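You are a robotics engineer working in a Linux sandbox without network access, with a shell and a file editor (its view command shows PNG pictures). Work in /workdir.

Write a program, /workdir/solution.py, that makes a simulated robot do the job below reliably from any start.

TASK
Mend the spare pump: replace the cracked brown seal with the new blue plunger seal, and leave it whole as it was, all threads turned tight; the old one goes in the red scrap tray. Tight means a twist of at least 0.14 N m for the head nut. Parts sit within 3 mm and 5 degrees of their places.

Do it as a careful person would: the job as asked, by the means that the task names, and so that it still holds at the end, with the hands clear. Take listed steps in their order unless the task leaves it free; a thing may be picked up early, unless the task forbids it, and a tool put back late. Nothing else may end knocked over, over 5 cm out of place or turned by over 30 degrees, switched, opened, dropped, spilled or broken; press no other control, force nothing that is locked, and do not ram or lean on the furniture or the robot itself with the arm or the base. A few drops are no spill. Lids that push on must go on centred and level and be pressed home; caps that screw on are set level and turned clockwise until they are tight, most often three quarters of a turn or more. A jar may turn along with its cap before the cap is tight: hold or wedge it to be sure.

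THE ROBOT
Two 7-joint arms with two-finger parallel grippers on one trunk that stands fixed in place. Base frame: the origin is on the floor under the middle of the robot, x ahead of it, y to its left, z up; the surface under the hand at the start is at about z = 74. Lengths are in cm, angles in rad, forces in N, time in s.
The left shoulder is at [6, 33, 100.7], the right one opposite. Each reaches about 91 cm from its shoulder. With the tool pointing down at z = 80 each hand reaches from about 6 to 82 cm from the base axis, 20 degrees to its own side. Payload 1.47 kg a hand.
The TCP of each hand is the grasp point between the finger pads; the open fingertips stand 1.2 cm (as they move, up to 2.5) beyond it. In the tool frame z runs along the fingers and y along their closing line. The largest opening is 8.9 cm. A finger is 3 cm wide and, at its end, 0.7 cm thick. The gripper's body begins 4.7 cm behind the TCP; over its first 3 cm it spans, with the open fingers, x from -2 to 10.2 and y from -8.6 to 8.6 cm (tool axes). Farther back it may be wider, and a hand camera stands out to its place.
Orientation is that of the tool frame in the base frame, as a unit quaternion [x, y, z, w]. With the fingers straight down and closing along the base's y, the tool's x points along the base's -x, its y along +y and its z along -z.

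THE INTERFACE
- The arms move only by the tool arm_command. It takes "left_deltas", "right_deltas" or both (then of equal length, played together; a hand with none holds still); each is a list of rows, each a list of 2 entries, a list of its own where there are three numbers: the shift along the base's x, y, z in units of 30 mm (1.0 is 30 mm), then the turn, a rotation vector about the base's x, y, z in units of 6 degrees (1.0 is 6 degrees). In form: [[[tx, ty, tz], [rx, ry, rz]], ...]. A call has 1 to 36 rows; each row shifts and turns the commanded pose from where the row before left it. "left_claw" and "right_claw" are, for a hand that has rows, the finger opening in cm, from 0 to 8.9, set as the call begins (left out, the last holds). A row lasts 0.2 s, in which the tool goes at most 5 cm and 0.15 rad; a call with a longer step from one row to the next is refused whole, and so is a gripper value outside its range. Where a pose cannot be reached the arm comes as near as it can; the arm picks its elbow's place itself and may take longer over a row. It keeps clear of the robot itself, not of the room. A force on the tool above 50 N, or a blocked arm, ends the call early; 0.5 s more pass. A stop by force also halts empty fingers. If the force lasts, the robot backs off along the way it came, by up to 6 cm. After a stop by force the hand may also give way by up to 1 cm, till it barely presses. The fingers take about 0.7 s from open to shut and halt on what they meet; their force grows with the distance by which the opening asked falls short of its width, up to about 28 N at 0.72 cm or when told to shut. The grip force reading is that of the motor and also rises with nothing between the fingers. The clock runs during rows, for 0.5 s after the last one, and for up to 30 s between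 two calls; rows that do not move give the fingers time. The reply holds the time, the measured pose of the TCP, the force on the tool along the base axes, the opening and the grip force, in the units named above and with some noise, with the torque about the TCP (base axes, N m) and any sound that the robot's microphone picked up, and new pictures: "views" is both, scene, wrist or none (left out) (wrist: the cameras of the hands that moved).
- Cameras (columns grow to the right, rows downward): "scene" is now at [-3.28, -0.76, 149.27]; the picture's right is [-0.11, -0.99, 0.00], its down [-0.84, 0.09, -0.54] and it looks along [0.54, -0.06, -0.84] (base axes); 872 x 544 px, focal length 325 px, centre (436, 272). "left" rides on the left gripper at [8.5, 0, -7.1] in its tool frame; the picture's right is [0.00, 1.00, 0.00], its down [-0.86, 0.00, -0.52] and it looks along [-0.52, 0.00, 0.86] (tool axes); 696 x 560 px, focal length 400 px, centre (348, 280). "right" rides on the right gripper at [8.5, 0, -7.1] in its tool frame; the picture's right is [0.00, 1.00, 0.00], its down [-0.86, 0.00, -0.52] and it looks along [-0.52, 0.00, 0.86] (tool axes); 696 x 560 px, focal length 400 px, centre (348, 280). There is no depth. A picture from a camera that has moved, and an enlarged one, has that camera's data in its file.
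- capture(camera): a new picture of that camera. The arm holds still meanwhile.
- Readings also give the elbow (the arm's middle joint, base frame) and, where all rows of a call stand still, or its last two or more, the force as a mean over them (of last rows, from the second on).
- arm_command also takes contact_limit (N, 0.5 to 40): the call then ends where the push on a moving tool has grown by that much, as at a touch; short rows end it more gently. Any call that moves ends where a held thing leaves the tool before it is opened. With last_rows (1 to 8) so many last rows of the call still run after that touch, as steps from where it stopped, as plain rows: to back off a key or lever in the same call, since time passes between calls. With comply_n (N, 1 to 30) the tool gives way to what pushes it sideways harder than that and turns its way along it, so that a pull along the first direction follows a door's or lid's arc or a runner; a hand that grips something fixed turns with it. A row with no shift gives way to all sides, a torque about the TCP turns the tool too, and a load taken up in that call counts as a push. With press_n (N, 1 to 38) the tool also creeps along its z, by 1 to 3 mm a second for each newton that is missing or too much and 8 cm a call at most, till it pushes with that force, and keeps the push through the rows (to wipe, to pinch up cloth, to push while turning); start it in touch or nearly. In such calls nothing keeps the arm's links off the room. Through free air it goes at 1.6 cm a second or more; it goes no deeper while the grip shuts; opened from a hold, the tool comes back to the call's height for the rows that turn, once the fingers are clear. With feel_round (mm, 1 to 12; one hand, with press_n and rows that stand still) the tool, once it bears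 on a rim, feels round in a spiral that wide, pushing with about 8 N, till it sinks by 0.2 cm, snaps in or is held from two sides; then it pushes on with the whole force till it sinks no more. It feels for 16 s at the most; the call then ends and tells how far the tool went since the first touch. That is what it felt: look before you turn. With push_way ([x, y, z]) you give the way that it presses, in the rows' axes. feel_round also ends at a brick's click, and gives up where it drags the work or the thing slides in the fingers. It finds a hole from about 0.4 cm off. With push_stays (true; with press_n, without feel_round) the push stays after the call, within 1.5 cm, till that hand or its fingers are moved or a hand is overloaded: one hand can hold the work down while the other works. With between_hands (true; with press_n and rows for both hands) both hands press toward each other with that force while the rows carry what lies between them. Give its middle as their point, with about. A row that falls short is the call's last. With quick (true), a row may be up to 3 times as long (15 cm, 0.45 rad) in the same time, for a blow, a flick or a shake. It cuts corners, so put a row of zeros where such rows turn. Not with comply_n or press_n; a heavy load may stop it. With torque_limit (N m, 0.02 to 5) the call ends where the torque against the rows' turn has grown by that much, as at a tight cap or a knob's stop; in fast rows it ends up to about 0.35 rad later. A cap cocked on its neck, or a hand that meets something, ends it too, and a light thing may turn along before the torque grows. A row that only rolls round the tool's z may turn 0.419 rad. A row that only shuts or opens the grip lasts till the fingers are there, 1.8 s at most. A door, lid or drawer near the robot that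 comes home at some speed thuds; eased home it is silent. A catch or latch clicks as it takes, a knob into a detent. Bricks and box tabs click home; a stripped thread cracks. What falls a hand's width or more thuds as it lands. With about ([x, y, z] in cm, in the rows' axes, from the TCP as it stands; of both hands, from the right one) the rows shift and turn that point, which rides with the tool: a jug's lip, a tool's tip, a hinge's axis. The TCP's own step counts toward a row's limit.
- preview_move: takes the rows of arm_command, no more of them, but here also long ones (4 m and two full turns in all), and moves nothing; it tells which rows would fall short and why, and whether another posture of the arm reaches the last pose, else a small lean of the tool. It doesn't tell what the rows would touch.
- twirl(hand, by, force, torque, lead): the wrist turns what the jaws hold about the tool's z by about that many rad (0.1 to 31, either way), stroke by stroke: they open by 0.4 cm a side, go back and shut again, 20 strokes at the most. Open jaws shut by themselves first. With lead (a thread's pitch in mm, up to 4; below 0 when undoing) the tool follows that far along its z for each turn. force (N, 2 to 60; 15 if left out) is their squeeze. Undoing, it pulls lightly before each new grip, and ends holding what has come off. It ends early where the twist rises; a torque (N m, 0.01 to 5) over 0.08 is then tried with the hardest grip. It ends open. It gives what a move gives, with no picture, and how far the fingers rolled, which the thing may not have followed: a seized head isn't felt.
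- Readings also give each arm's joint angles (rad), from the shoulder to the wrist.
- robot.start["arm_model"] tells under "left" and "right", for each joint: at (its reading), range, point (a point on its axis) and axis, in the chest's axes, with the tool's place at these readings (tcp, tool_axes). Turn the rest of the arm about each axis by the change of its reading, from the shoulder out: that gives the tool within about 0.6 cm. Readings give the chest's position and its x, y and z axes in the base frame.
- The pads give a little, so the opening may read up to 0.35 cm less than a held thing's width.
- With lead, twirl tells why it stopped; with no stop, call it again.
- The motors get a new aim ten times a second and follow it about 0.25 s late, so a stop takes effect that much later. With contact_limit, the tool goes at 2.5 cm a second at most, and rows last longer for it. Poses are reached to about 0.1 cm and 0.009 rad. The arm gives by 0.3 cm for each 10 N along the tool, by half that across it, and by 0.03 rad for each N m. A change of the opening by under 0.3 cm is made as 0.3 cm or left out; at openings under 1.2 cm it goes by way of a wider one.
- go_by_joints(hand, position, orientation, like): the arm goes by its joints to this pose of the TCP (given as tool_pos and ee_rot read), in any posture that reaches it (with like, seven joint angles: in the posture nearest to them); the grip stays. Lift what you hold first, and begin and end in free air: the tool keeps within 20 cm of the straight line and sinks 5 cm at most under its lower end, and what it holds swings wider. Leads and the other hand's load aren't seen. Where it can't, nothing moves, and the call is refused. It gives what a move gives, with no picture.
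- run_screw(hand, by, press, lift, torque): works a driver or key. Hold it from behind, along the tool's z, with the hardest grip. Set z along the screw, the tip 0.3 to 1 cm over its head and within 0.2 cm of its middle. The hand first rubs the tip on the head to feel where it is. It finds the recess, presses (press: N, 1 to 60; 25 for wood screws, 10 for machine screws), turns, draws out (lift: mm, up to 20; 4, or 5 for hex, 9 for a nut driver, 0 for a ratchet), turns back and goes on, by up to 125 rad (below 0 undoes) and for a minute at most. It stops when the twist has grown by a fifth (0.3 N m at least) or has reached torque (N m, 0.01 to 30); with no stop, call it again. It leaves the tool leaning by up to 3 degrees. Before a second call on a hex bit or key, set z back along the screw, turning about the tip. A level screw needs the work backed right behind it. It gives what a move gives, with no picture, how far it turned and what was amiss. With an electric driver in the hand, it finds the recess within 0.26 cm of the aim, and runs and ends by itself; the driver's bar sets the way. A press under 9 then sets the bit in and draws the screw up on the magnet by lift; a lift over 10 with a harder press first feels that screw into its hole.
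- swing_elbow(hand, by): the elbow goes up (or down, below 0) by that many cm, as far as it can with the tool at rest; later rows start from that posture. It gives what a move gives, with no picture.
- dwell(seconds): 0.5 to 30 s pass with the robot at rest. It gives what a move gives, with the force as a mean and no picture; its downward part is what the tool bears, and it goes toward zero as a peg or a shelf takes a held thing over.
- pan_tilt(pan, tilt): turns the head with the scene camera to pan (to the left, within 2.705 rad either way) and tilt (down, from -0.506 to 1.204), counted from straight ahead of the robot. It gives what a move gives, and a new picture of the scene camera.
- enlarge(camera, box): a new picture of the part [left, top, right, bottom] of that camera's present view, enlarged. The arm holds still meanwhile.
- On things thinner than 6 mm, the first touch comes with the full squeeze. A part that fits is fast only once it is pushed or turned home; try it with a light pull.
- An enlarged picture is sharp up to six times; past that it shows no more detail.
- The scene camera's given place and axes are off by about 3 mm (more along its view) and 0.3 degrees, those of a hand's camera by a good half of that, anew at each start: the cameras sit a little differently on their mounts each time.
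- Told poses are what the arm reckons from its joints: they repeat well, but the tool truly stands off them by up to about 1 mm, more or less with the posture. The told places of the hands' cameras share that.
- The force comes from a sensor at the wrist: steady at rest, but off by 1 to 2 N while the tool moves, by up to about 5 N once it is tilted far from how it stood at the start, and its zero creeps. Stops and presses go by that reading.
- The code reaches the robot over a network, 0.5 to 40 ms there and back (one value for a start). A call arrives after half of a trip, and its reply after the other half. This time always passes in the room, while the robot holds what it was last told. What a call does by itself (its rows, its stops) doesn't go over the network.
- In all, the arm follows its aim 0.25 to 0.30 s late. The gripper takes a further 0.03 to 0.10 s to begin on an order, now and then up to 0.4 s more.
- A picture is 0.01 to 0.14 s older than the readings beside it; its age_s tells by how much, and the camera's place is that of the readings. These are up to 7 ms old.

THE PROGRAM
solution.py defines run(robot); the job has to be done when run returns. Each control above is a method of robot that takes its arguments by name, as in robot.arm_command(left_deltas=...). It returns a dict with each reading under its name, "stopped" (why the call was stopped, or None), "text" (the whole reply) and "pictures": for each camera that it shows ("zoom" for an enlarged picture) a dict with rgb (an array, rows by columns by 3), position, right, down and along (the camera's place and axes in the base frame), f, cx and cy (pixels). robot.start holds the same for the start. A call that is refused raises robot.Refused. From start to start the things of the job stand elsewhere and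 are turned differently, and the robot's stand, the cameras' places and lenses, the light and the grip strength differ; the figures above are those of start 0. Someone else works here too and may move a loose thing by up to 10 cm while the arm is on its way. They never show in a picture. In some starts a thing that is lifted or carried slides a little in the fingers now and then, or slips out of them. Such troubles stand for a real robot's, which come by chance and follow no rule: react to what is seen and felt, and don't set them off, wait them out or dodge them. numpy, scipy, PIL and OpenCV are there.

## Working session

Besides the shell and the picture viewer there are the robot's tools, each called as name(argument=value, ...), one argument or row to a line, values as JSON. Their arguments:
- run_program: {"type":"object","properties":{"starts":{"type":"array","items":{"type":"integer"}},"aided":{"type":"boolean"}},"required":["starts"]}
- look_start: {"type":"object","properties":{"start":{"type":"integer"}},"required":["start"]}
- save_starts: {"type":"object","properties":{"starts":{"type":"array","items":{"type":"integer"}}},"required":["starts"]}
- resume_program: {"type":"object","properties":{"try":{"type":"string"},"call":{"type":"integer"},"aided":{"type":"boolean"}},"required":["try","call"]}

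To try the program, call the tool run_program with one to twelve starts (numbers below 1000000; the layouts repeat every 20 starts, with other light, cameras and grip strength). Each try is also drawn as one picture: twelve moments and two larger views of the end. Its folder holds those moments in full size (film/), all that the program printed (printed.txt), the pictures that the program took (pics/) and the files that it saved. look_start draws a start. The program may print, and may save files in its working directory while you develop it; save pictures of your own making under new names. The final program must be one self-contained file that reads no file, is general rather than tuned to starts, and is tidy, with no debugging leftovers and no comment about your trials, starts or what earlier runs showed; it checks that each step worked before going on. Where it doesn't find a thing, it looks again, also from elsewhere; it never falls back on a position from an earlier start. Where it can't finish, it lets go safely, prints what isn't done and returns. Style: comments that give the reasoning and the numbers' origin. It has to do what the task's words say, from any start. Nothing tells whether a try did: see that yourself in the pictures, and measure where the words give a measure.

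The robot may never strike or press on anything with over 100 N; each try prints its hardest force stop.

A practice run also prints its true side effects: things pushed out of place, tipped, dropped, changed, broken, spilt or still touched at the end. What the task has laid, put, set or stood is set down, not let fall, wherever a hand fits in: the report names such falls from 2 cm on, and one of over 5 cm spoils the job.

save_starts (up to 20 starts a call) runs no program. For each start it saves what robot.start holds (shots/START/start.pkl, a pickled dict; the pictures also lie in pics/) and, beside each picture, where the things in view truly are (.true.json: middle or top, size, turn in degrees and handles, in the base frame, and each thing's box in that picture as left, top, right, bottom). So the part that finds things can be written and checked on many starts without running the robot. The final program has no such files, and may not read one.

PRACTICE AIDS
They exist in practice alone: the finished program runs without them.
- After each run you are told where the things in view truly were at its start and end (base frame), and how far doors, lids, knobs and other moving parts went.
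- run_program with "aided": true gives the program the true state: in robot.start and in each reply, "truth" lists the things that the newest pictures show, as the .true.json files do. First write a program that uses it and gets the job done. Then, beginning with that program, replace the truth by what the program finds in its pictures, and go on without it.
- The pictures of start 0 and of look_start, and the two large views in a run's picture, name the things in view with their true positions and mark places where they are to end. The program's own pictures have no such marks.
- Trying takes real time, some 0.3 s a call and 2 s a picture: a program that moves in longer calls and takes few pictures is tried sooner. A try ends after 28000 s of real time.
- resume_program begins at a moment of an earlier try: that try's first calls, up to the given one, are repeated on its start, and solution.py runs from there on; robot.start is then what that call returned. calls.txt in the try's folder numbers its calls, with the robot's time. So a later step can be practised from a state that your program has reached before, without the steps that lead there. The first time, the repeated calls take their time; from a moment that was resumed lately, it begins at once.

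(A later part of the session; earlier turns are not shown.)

```bash
cd /workdir && cat dev/wrap.py dev/mk.sh dev/lg.sh dev/ed.py dev/off2.py; ls; ls -d */029* 2>/dev/null
```

```text
# ======================= DEV WRAPPER (not in the final program)
import builtins, pickle, traceback, functools, time as _time
np.set_printoptions(precision=2, suppress=True, linewidth=200)
_D = dict(depth=0, n=0, t=0, truth=None, job=None, view=None)
def log(*a):
    with open('log.txt', 'a') as f: builtins.print('%5.0f' % _D['t'], ' ' * _D['depth'], *a, file=f)
def _fmt(x):
    if isinstance(x, Pose): return 'P%s y%.1f t%.1f m%.2f' % (x.at, x.yaw, x.tilt, x.match)
    if isinstance(x, Thing): return x.name.split()[-2 if 'seal' in x.name[-5:] else -1]
    if isinstance(x, Hand): return x.side[0].upper()
    if isinstance(x, View): return 'v%d' % getattr(x, 'n', -1)
    if isinstance(x, (tuple, list)): return '(' + ' '.join(map(_fmt, x)) + ')'
    if isinstance(x, float): return '%.2f' % x
    return str(x)
def _trace(cls, names, enter=False):
    for name in names.split():
        def mk(f, name=name):
            @functools.wraps(f)
            def g(self, *a, **k):
                if enter: log('>', name, *map(_fmt, a))
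                _D['depth'] += enter
                try: r = f(self, *a, **k)
                except Exception as e:
                    _D['depth'] -= enter
                    if not getattr(e, 'told', 0): log('!!', name, repr(e)); e.told = 1
                    raise
                _D['depth'] -= enter
                if not enter:
                    x = ''
                    if name == 'see': x = _fmt(a[1].pose) + _err(a[1])
                    if name in ('check_hold', 'shut_on', 'find_socket'): x = 'hold ' + _fmt(a[0].hold) + ' open %.2f' % a[0].opening + _err(a[0].load, a[0].tool.carrying(a[0].hold))
                    if name == 'find_wrench': x = _fmt(self.stand.pose) + ' ' + _fmt(self.wrench.pose)
                    log(name, *map(_fmt, a), '->', _fmt(r), x)
                return r
            return g
        if hasattr(cls, name): setattr(cls, name, mk(getattr(cls, name)))
def _err(thing, pose=None):
    pose = pose or thing.pose
    if not _D['truth'] or pose is None: return ''
    key = {'nut': 'nut', 'case': 'seal case'}.get(_fmt(thing), _fmt(thing)); m = pose.place(thing.centre)
    c = [t for t in _D['truth'] if key in t['name'] and 'centre' in t]
    if not c: return ' (no truth)'
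    t = min(c, key=lambda t: norm(t['centre'] - m))
    return ' ERR %s yaw %.0f tilt %s' % (m - t['centre'] - [0, 0, key == 'seal case'], wrap(pose.yaw - t['yaw'], thing.period or 1e-9), t['tilt'])
_trace(Bench, 'survey hunt pick take park set_down', True)
_trace(Bench, 'see shut_on')
_trace(Job, 'measure_pump remove_nut remove_stack find_old_seal scrap_old_seal fit_new_seal replace_stack replace_nut take_wrench tighten return_wrench regroup ease_down dock slip_over_plunger', True)
_trace(Job, 'stack_on_pump nut_on seal_on check_hold find_wrench find_socket')
_trace(Hand, 'twirl calibrate raise_elbow')
_follow = Hand.follow
def _f(self, points, angles, **k):
    try: r = _follow(self, points, angles, **k)
    finally:
        if k.get('touch') or VERBOSE or k.get('tip') is not None:
            tip = k.get('tip', ORIGIN)
            log('.', _fmt(self), 'to', np.array(points[-1]), 'is', self.tool.place(tip), self.angles.round(1), 'F', self.force, 'tw %.2f' % self.twist_about(tip), 'TOUCH' if locals().get('r') else '')
    return r
Hand.follow = _f
_vinit = View.__init__
def _v(self, picture, white=1.0, camera=None):
    _vinit(self, picture, white, camera); self.n = _D['n']; _D['n'] += 1
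    h = _D['job'] and [(x.side, x.tool.at, x.tool.R, x.opening, x.hold and (x.hold.at, x.hold.R)) for x in _D['job'].hands]
    p = dict(picture, rgb=cv2.imencode('.png', np.asarray(picture['rgb']))[1], camera=(self.camera.at, self.camera.R), white=white, truth=_D['truth'], hands=h)
    pickle.dump(p, open('v%03d.pkl' % self.n, 'wb'))
View.__init__ = _v
class _Robot:
    def __init__(s, r): s.r = r; s.start = r.start; s.Refused = r.Refused
    def __getattr__(s, name):
        def f(**k):
            _D['calls'] = _D.get('calls', 0) + 1; r = getattr(s.r, name)(**k); _D['t'] = r.get('time_s', _D['t']); _D['truth'] = r.get('truth')
            if r.get('stopped') and 'as much as was asked' not in r['stopped'] and name != 'twirl': log('STOP', name, r['stopped'][:200])
            if name == 'preview_move' and 'fall short' in r['text']: log('PREVIEW', r['text'][:200])
            if 'sound' in r.get('text', '').lower() or 'heard' in r.get('text', '').lower(): log('SOUND', [l for l in r['text'].split('\n') if 'sound' in l.lower() or 'heard' in l.lower()])
            return r
        return f
_jinit = Job.__init__
def _j(self, robot):
    _jinit(self, robot); _D['job'] = self
    if RESUME:
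        S = pickle.load(open('/workdir/runs/%s/ck%02d.pkl' % RESUME[:2], 'rb')); _D['calls'] = S['calls']
        P = lambda x: x and Pose(*x)
        for t, p in zip(self.things, S['poses']): t.pose = P(p)
        self.__dict__.update(S['misc']); self.studs = [Pose(*p) for p in S['studs']]
        for h, (aim, ang, load, hold, cam, white, n) in zip(self.hands, S['hands']):
            h.aim, h.angles, h.load, h.hold = aim, ang, load is not None and self.things[load] or None, P(hold)
            h.sight = View(dict(rgb=np.zeros((560, 696, 3), np.uint8), right=[1, 0, 0], down=[0, 1, 0], along=[0, 0, 1], position=[0, 0, 0], f=n[0], cx=n[1][0] + .5, cy=n[1][1] + .5), white=white); h.sight.camera = P(cam)
RESUME = None
_steps, _insist = Job.steps, Job.insist
Job.steps = lambda self: _steps(self)[RESUME[1] if RESUME else 0:RESUME[2] if RESUME and len(RESUME) > 2 else None]
def _i(self, step, *a):
    k = [s[1:] for s in _steps(self)].index((step, *a)); P = lambda p: p and (p.at, p.R)
    if k:
        pickle.dump(dict(calls=_D['calls'], poses=[P(t.pose) for t in self.things], misc={k: v for k, v in self.__dict__.items() if k in ('white', 'plunger')}, studs=[P(p) for p in self.studs or []],
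            hands=[(h.aim, h.angles, self.things.index(h.load) if h.load else None, P(h.hold), P(h.sight.camera), h.sight.white, (h.sight.f, h.sight.centre)) for h in self.hands]), open('ck%02d.pkl' % k, 'wb'))
        log('== step', k, 'call', _D['calls'])
    return _insist(self, step, *a)
Job.insist = _i
Job.__init__ = _j
_run = run
VERBOSE = 0
def run(robot):
    try: _run(_Robot(robot))
    except Exception: log(traceback.format_exc()); print('CRASH', traceback.format_exc()[-300:])
    log('END cpu %.0f' % _time.process_time())
#!/bin/bash
# mk.sh [final|extra.py]
cd /workdir; cat src/p*.py > solution.py
if [ "$1" != final ]; then cat dev/wrap.py >> solution.py; [ -n "$1" ] && cat "$1" >> solution.py; fi
python3 -m py_compile solution.py && (python3 -m pyflakes solution.py 2>/dev/null; wc -l solution.py)
#!/bin/bash
# lg.sh run [pattern to drop]
d=$(ls -d /workdir/runs/$1* | tail -1); grep -v -E "raise_elbow|> park|> set_down|> take |> pick|${2:-XXXX}" $d/log.txt | sed 's/  */ /g; s/-> None//' | cut -c1-${W:-170}

F={k:'/workdir/src/'+v for k,v in dict(g='p1_geometry.py',v='p2_vision.py',t='p3_things.py',h='p4_hand.py',b='p5_bench.py',j='p6_job.py').items()}; F['w']='/workdir/dev/wrap.py'
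def sub(f,a,b):
    f=F[f]; s=open(f).read(); assert s.count(a)>=1,(f,a); open(f,'w').write(s.replace(a,b))
def between(f,a,b,new):
    f=F[f]; s=open(f).read(); i=s.index(a); j=s.index(b,i+1) if b else len(s); open(f,'w').write(s[:i]+new+s[j:])
import sys,pickle,glob,os,time,json
for _f in sorted(glob.glob('/workdir/src/p*.py')): exec(compile(open(_f).read(),_f,'exec'))
np.set_printoptions(precision=2,suppress=True,linewidth=170)
def load(run,tag):
    f=sorted(glob.glob('/workdir/runs/%s/shot_*[0-9]_%s.pkl'%(run,tag))); return pickle.load(open(f[0],'rb')) if f else None
def tru(T,name,near=None):
    c=[dict(t,centre=t.get('centre') or t['top']) for t in T if name in t['name']]
    if near is not None: c.sort(key=lambda t:np.linalg.norm(np.array(t['centre'])-near))
    return c[0] if c else None
def overlay(view,items,box=None,w=700,pad=15,text=''):
    px=[view.outline(s,p)[1] for s,p in items if p is not None]
    if box is None and sum(map(len,px)):
        a=np.concatenate(px); c=(a.min(0)+a.max(0))/2; h=(a.max(0)-a.min(0)).max()/2+pad; box=[c[0]-h,c[1]-h,c[0]+h,c[1]+h]
    if box is None or box==0: box=[0,0,view.rgb.shape[1],view.rgb.shape[0]]
    k=w/(box[2]-box[0]); M=np.array([[k,0,-k*box[0]],[0,k,-k*box[1]]])
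    im=cv2.warpAffine(view.rgb.astype(np.uint8)[:,:,::-1],M,(w,int(k*(box[3]-box[1])+.5)),flags=cv2.INTER_CUBIC)
    for a in px:
        for q in a: cv2.circle(im,tuple(((q-box[:2])*k*8).round().astype(int).tolist()),6,(255,0,255),-1,cv2.LINE_AA,3)
    cv2.putText(im,text,(3,14),0,0.45,(0,255,255),1)
    return im
def sheet(ims,cols):
    h=max(i.shape[0] for i in ims); w=max(i.shape[1] for i in ims); o=np.zeros((-(-len(ims)//cols)*h,cols*w,3),np.uint8)
    for k,i in enumerate(ims): o[k//cols*h:k//cols*h+i.shape[0],k%cols*w:k%cols*w+i.shape[1]]=i
    cv2.imwrite('/tmp/a.png',o)
def start(s):
    st=pickle.load(open(f'/workdir/shots/{s}/start.pkl','rb')); T=[]
    for f in sorted(glob.glob(f'/workdir/shots/{s}/pics/*.true.json')):
        j=json.load(open(f)); T+=j if isinstance(j,list) else j['things']
    return st,T
def V(run,n):
    p=pickle.load(open(glob.glob('/workdir/runs/%s/v%03d.pkl'%(run,n))[0],'rb')); p['rgb']=cv2.imdecode(p['rgb'],1)
    v=View(p,p['white'],Pose(*p['camera']) if 'camera' in p else None); v.p=p; return v
__pycache__
dev
pics
runs
shots
solution.py
src
start0
runs/029_start11
runs/029_start14
runs/029_start3
runs/029_start8
```

```bash
cd /workdir && cat /tmp/o1.py; sed -n '/== step 11/,$p' runs/029_start11/log.txt | grep -v raise_elbow | sed 's/  */ /g' | cut -c1-190 | head -90
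```

```text
exec(open('dev/off2.py').read())
w=new_wrench(); ims=[]
def swung(pose,about,pitch):
    return about.carrying(Pose(ORIGIN,turn(0,pitch))).carrying(about.relative(pose))
def est(view,tool,held):
    plane=tool.R[:,[0,2,1]]
    end=lambda p: Pose(max(p.place([[x,0,HANDLE] for x in (-4,4)]),key=lambda q:-norm(q-view.camera.at)),tool.R)
    rough=scan(view,w.shape[:1],[swung(held,end(held),p) for p in (-6,0,6)],1.2,plane)
    cands=[]
    for _ in range(2):
        rough=scan(view,w.shape,[swung(rough,end(rough),p) for p in np.arange(-9,9.1,.4)/(1+3*_)],.12,plane)
    return rough,fit(view,w.shape,rough,(0.15, 0.02, 0.15, 0.1, 1.5, 0.1),tool.R,tool.at)
for r in ('029_start11','029_start8','029_start3','029_start14'):
  last=None; hold=None
  for n in range(len(glob.glob('runs/%s/v*.pkl'%r))):
    v=V(r,n); h=v.p['hands'][1]
    if h[4] and 1.5<h[3]<1.7 and norm(v.camera.at-h[1])<13:
        tool=Pose(h[1],h[2]); t=tru(v.p['truth'],'wrench'); hold=hold or Pose(*h[4])
        if (last is None or norm(last-h[1])>.3) and n<48:
            t0=time.time(); ro,p=est(v,tool,tool.carrying(hold))
            print(r,n,'%.2f %.2f'%(ro.match,p.match),'ERR',p.place(w.centre)-t['centre'],'tilt %.1f/%d'%(p.tilt,t['tilt']),tool.local(p.at),'%.1f'%tool.relative(p).tilt,'%.1fs'%(time.time()-t0))
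            if len(ims)<5: ims.append(overlay(v,[(w.shape,p)],[280,60,420,470],w=260,text=str(n)))
        last=h[1]
v=V('029_start11',29); st=new_stand(); ims.append(overlay(v,[(st.shape,Pose([47.54,-28.01,74],turn(90))),],w=260,pad=40)); 
sheet(ims,6)
 926 == step 11 call 258
 926 > tighten 1
 926 > take_wrench R
 937 find_wrench R -> True P[ 47.54 -28.01 74. ] y90.1 t0.0 m0.60 P[ 47.54 -28.01 74.35] y90.5 t2.5 m0.00
 946 . R to [ 47.54 -28.67 84.61] is [ 47.58 -28.72 84.61] [90.4 39.9 -0.1] F [-0.7 0. 0.1] tw -0.05 
 947 shut_on R wrench 1.60 -> None hold P[ 5.95 -0. 8.36] y180.0 t39.7 m0.00 open 1.64 ERR [ 0.2 -0.02 -0.1 ] yaw 0 tilt 3
 950 . R to [ 47.55 -28.68 88.36] is [ 47.64 -28.79 88.38] [90.4 39.9 -0.1] F [-0.8 0. -0.8] tw -0.07 
 950 > dock R nut 27.51 60 0 1.60
 954 check_hold R -> None hold P[6.05 0.04 8.18] y179.8 t38.9 m0.65 open 1.60 ERR [ 0.05 -0.25 0.02] yaw -0 tilt 1
 957 find_socket R -> None hold P[6. 0.06 8.22] y179.8 t38.5 m0.58 open 1.60 ERR [ 0.03 -0.22 0.02] yaw -0 tilt 1
 958 > ease_down R P[46.55 -0.67 86.99] y87.9 t0.0 m0.00 1.60 <function Job.dock.<locals>.<lambda> at 0x7fafff8d56c0>
 959 . R to [46.57 -1.09 99.56] is [46.57 -1.13 99.57] [87.9 38.5 -0.1] F [-0.7 0.1 -1. ] tw -0.06 
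 965 . R to [46.57 -1.1 96.93] is [46.62 -1.15 97.24] [87.9 38.6 -0.1] F [-0.4 -0.5 0. ] tw -0.05 TOUCH
 967 . R to [46.54 -0.68 87.2 ] is [46.56 -0.72 87.17] [83.9 38.6 -0.1] F [-2.3 -0.3 -0.8] tw -0.07 
 968 . R to [46.54 -0.68 87.2 ] is [46.52 -0.72 87.17] [79.9 38.6 -0.2] F [-1.8 -1.1 -3.8] tw 0.06 
 969 . R to [46.54 -0.68 87.2 ] is [46.51 -0.74 87.18] [75.9 38.6 -0.2] F [-3.5 -2.2 -3.2] tw 0.18 
 970 . R to [46.54 -0.68 87.2 ] is [46.49 -0.72 87.18] [72. 38.6 -0.2] F [-4. -1.7 -3.1] tw 0.12 
 972 . R to [46.54 -0.68 87.2 ] is [46.47 -0.73 87.18] [68.1 38.6 -0.2] F [-4.1 -2.6 -2.8] tw 0.19 
 973 . R to [46.54 -0.68 87.2 ] is [46.39 -0.73 87.2 ] [64.1 38.7 -0.1] F [-6. -3.1 -2. ] tw 0.31 
 974 . R to [46.54 -0.68 87.2 ] is [46.52 -0.73 87.22] [68. 38.6 -0. ] F [-4.4 -1.5 -1.1] tw -0.08 
 976 . R to [ 46.43 -1.11 100.67] is [ 46.6 -1.08 100.65] [68. 38.6 -0. ] F [-1. 0.2 -1.1] tw -0.09 
 976 == step 12 call 298
 976 > tighten 0
 976 > dock R nut 19.55 60 0 1.60
 979 check_hold R -> None hold P[6. 0.06 8.22] y179.8 t38.5 m0.58 open 1.60 ERR [-0.05 -0.24 0.06] yaw 0 tilt 2
 982 find_socket R -> None hold P[5.95 0.06 8.26] y179.8 t38.1 m0.53 open 1.60 ERR [-0.05 -0.21 0.05] yaw 0 tilt 2
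 984 > ease_down R P[46.51 10.54 86.99] y80.3 t0.0 m0.00 1.60 <function Job.dock.<locals>.<lambda> at 0x7fafff855a80>
 984 . R to [46.48 10.12 99.56] is [46.51 10.11 99.57] [80.2 38.1 -0.2] F [-0.8 0. -0.7] tw -0.08 
 990 . R to [46.49 10.12 96.93] is [46.51 10.14 97.22] [80.1 38.2 -0.2] F [-0.6 -0.3 0.1] tw -0.05 TOUCH
 992 . R to [46.52 10.54 87.2 ] is [46.53 10.52 87.17] [76.1 38.2 -0.2] F [-1. -0.5 -0.6] tw -0.04 
 993 . R to [46.52 10.54 87.2 ] is [46.47 10.51 87.17] [72.1 38.2 -0.2] F [-2.1 -2.2 0.4] tw 0.11 
 994 . R to [46.52 10.54 87.2 ] is [46.48 10.51 87.17] [68.2 38.2 -0.1] F [-2.7 -4.2 0. ] tw 0.23 
 995 . R to [46.52 10.54 87.2 ] is [46.49 10.5 87.19] [72.1 38.2 -0.2] F [-1.7 -0.4 -1.1] tw -0.11 
 997 . R to [ 46.43 10.12 100.67] is [ 46.42 10.18 100.69] [72.1 38.1 -0.2] F [-0.7 -0.1 -0.9] tw -0.09 
 997 == step 13 call 319
 997 > return_wrench
 997 > dock R stand 90.11 180 0.35 2.40
 1003 check_hold R -> None hold P[5.88 0.01 9.22] y179.9 t40.1 m0.53 open 1.60 ERR [ 0.04 0.46 -0.34] yaw -0 tilt 1
 1006 find_socket R -> None hold P[5.88 0.01 9.22] y179.9 t40.1 m0.52 open 1.60 ERR [ 0.05 0.46 -0.34] yaw -0 tilt 1
 1008 > ease_down R P[ 47.01 -28.12 74.35] y90.0 t0.0 m0.00 2.40 <function Job.dock.<locals>.<lambda> at 0x7fafff856a20>
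 1008 . R to [ 47.01 -29.57 88.39] is [ 47.01 -29.59 88.34] [90. 40.1 -0.1] F [-0.9 -0.1 -0.6] tw -0.08 
 1012 . R to [ 47.01 -29.58 84.97] is [ 47.08 -29.62 87.37] [90. 40.1 -0.1] F [-0.8 0.5 0.1] tw -0.07 TOUCH
 1013 find_socket R -0.22 -> None hold P[ 6.18 -0.02 8.66] y179.9 t43.7 m0.47 open 1.60 ERR [ 0.03 0.25 -0.1 ] yaw -0 tilt 3
 1018 . R to [ 46.99 -29.64 84.6 ] is [ 47.02 -29.62 87.2 ] [89.9 43.7 0.1] F [-0.6 -0.2 0.2] tw -0.06 TOUCH
 1022 . R to [ 47.08 -29.59 84.65] is [ 47.06 -29.57 87.21] [90. 43.7 -0. ] F [-1.5 -0.3 0.5] tw -0.10 TOUCH
 1026 . R to [ 46.98 -29.54 84.66] is [ 47. -29.57 87.16] [90. 43.7 -0.1] F [-0.8 -0.3 0.4] tw -0.09 TOUCH
 1030 . R to [ 46.89 -29.58 84.58] is [ 46.88 -29.57 87.23] [90. 43.7 -0.1] F [-0.8 -0.1 0.4] tw -0.08 TOUCH
 1034 . R to [ 46.9 -29.7 84.59] is [ 46.89 -29.76 87.24] [90. 43.7 0.1] F [-0.6 0.1 0. ] tw -0.06 TOUCH
 1039 . R to [ 46.98 -29.74 84.65] is [ 47. -29.71 87.24] [89.9 43.7 0.1] F [-0.4 -0.1 0.3] tw -0.06 TOUCH
 1043 . R to [ 47.07 -29.69 84.65] is [ 47.05 -29.68 87.14] [89.9 43.7 -0. ] F [-1.1 -0.5 -0.2] tw -0.08 TOUCH
 1048 . R to [ 47.16 -29.54 84.63] is [ 47.16 -29.59 87.23] [90. 43.7 -0.1] F [-1.1 -0.1 0.1] tw -0.06 TOUCH
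 1052 . R to [ 47.09 -29.46 84.64] is [ 47.12 -29.5 87.24] [90. 43.7 -0.1] F [-0.8 0. 0.1] tw -0.05 TOUCH
 1056 . R to [ 46.99 -29.45 84.65] is [ 47.03 -29.45 87.2 ] [89.9 43.7 0.1] F [-0.6 -0.2 0.4] tw -0.06 TOUCH
 1060 . R to [ 46.89 -29.46 84.57] is [ 46.95 -29.44 87.24] [89.9 43.7 0.1] F [-0.4 -0.1 0.3] tw -0.06 TOUCH
 1065 . R to [ 46.81 -29.53 84.66] is [ 46.81 -29.53 87.25] [90. 43.7 0. ] F [-0.8 -0.2 0.6] tw -0.09 TOUCH
 1069 . R to [ 46.78 -29.65 84.67] is [ 46.77 -29.66 87.27] [90. 43.7 -0. ] F [-0.7 -0.2 0. ] tw -0.09 TOUCH
 1073 . R to [ 46.8 -29.73 84.66] is [ 46.87 -29.71 87.25] [90. 43.7 -0. ] F [-0.8 0. 0.1] tw -0.08 TOUCH
 1078 . R to [ 46.88 -29.81 84.56] is [ 46.89 -29.81 87.26] [90. 43.7 -0. ] F [-0.7 0.1 0.1] tw -0.07 TOUCH
 1082 . R to [ 46.99 -29.85 84.66] is [ 46.99 -29.86 87.22] [90. 43.7 -0. ] F [-0.7 -0.4 0.4] tw -0.08 TOUCH
 1086 . R to [ 47.08 -29.81 84.58] is [ 47.06 -29.81 87.18] [89.9 43.7 0. ] F [-0.6 -0.2 -0.9] tw -0.06 TOUCH
 1090 . R to [ 47.17 -29.73 84.65] is [ 47.2 -29.7 87.25] [89.9 43.7 -0. ] F [-0.7 -0.2 0.3] tw -0.06 TOUCH
 1095 . R to [ 47.18 -29.65 84.64] is [ 47.17 -29.69 87.22] [90. 43.7 -0. ] F [-1.3 -0.3 0.2] tw -0.10 TOUCH
 1096 . R to [ 47.18 -29.65 84.59] is [ 47.16 -29.7 87.22] [90. 43.7 -0. ] F [-1.4 -0.2 0.3] tw -0.09 TOUCH
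 1097 . R to [ 47.18 -29.66 84.6 ] is [ 47.15 -29.71 87.22] [90. 43.7 0. ] F [-1.4 -0.4 0.1] tw -0.09 TOUCH
 1098 . R to [ 47.17 -29.67 84.6 ] is [ 47.14 -29.72 87.22] [90. 43.7 0. ] F [-1.3 -0.4 0.2] tw -0.09 TOUCH
 1100 . R to [ 47.17 -29.68 84.61] is [ 47.15 -29.71 87.22] [90. 43.7 0. ] F [-1.3 -0.6 0. ] tw -0.08 TOUCH
 1100 !! ease_down Trouble('the tee wrench does not go down into its place')
 1100 > regroup the tee wrench does not go down into its place
 1100 > return_wrench
 1100 > dock R stand 90.11 180 0.35 2.40
 1103 check_hold R -> None hold P[ 5.9 -0.04 9.4 ] y179.9 t42.9 m0.69 open 1.60 ERR [ 0.05 0.88 -0.42] yaw 0 tilt 7
 1106 find_socket R -> None hold P[ 5.9 -0.05 9.4 ] y179.9 t42.8 m0.63 open 1.60 ERR [ 0.06 0.88 -0.42] yaw 0 tilt 7
 1107 > ease_down R P[ 47.02 -28.08 74.35] y90.1 t0.0 m0.00 2.40 <function Job.dock.<locals>.<lambda> at 0x7fafff855d00>
 1108 . R to [ 46.98 -30.15 88.45] is [ 47. -30.09 88.44] [90. 42.9 -0. ] F [-0.8 0. -0.6] tw -0.07 
 1112 . R to [ 46.98 -30.14 84.98] is [ 46.97 -30.14 87.34] [90. 42.9 -0. ] F [-1.1 -0.3 0.4] tw -0.09 TOUCH
 1116 . R to [ 46.93 -30.13 84.99] is [ 46.9 -30.11 87.35] [90. 43. -0.] F [-0.8 0. 0.3] tw -0.04 TOUCH
 1117 find_socket R -0.29 -> None hold P[6.13 0.01 8.76] y179.9 t46.5 m0.51 open 1.60 ERR [ 0.01 0.6 -0.1 ] yaw -0 tilt 6
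 1121 . R to [ 47.04 -30.22 84.56] is [ 47.05 -30.26 87.12] [90.1 46.4 -0.1] F [-0.9 0. 0.2] tw -0.06 TOUCH
 1126 . R to [ 47.11 -30.16 84.58] is [ 47.1 -30.13 87.12] [90.1 46.5 -0. ] F [-1. 0. 0.3] tw -0.05 TOUCH
 1130 . R to [ 47.03 -30.12 84.53] is [ 47.03 -30.16 87. ] [90.1 46.5 -0. ] F [-1.1 -0.3 -0.1] tw -0.08 TOUCH
 1134 . R to [ 46.94 -30.16 84.52] is [ 46.96 -30.12 87.08] [90.1 46.5 -0.1] F [-0.4 0. -0.8] tw -0.07 TOUCH
 1139 . R to [ 46.95 -30.26 84.58] is [ 46.99 -30.31 86.96] [90.1 46.5 -0.1] F [-0.4 -0.1 -0.3] tw -0.07 TOUCH
 1143 . R to [ 47.03 -30.31 84.59] is [ 47.06 -30.29 86.97] [90. 46.5 0.1] F [-1. -0.2 -0.3] tw -0.09 TOUCH
 1147 . R to [ 47.1 -30.26 84.58] is [ 47.09 -30.25 86.98] [90. 46.5 0.1] F [-1.3 0.1 -0.1] tw -0.08 TOUCH
 1151 . R to [ 47.2 -30.12 84.63] is [ 47.21 -30.13 87.16] [90. 46.5 0.1] F [-0.8 -0.1 -0.1] tw -0.06 TOUCH
 1155 . R to [ 47.13 -30.04 84.59] is [ 47.1 -29.99 87.14] [90. 46.5 0.1] F [-0.6 0.3 0.2] tw -0.03 TOUCH
 1160 . R to [ 47.04 -30.02 84.62] is [ 47.07 -30.05 87.07] [90. 46.5 0.1] F [-0.8 -0.3 -0.3] tw -0.04 TOUCH
 1164 . R to [ 46.93 -30.04 84.6 ] is [ 46.99 -30.02 87.05] [90.1 46.5 -0.1] F [-0.9 -0.3 0. ] tw -0.08 TOUCH
 1168 . R to [ 46.87 -30.11 84.59] is [ 46.93 -30.09 87.14] [90.1 46.5 -0. ] F [-1. 0.1 -0.4] tw -0.12 TOUCH
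 1172 . R to [ 46.83 -30.22 84.54] is [ 46.87 -30.24 87.15] [90. 46.5 0. ] F [-0.5 0.2 0.2] tw -0.07 TOUCH
```

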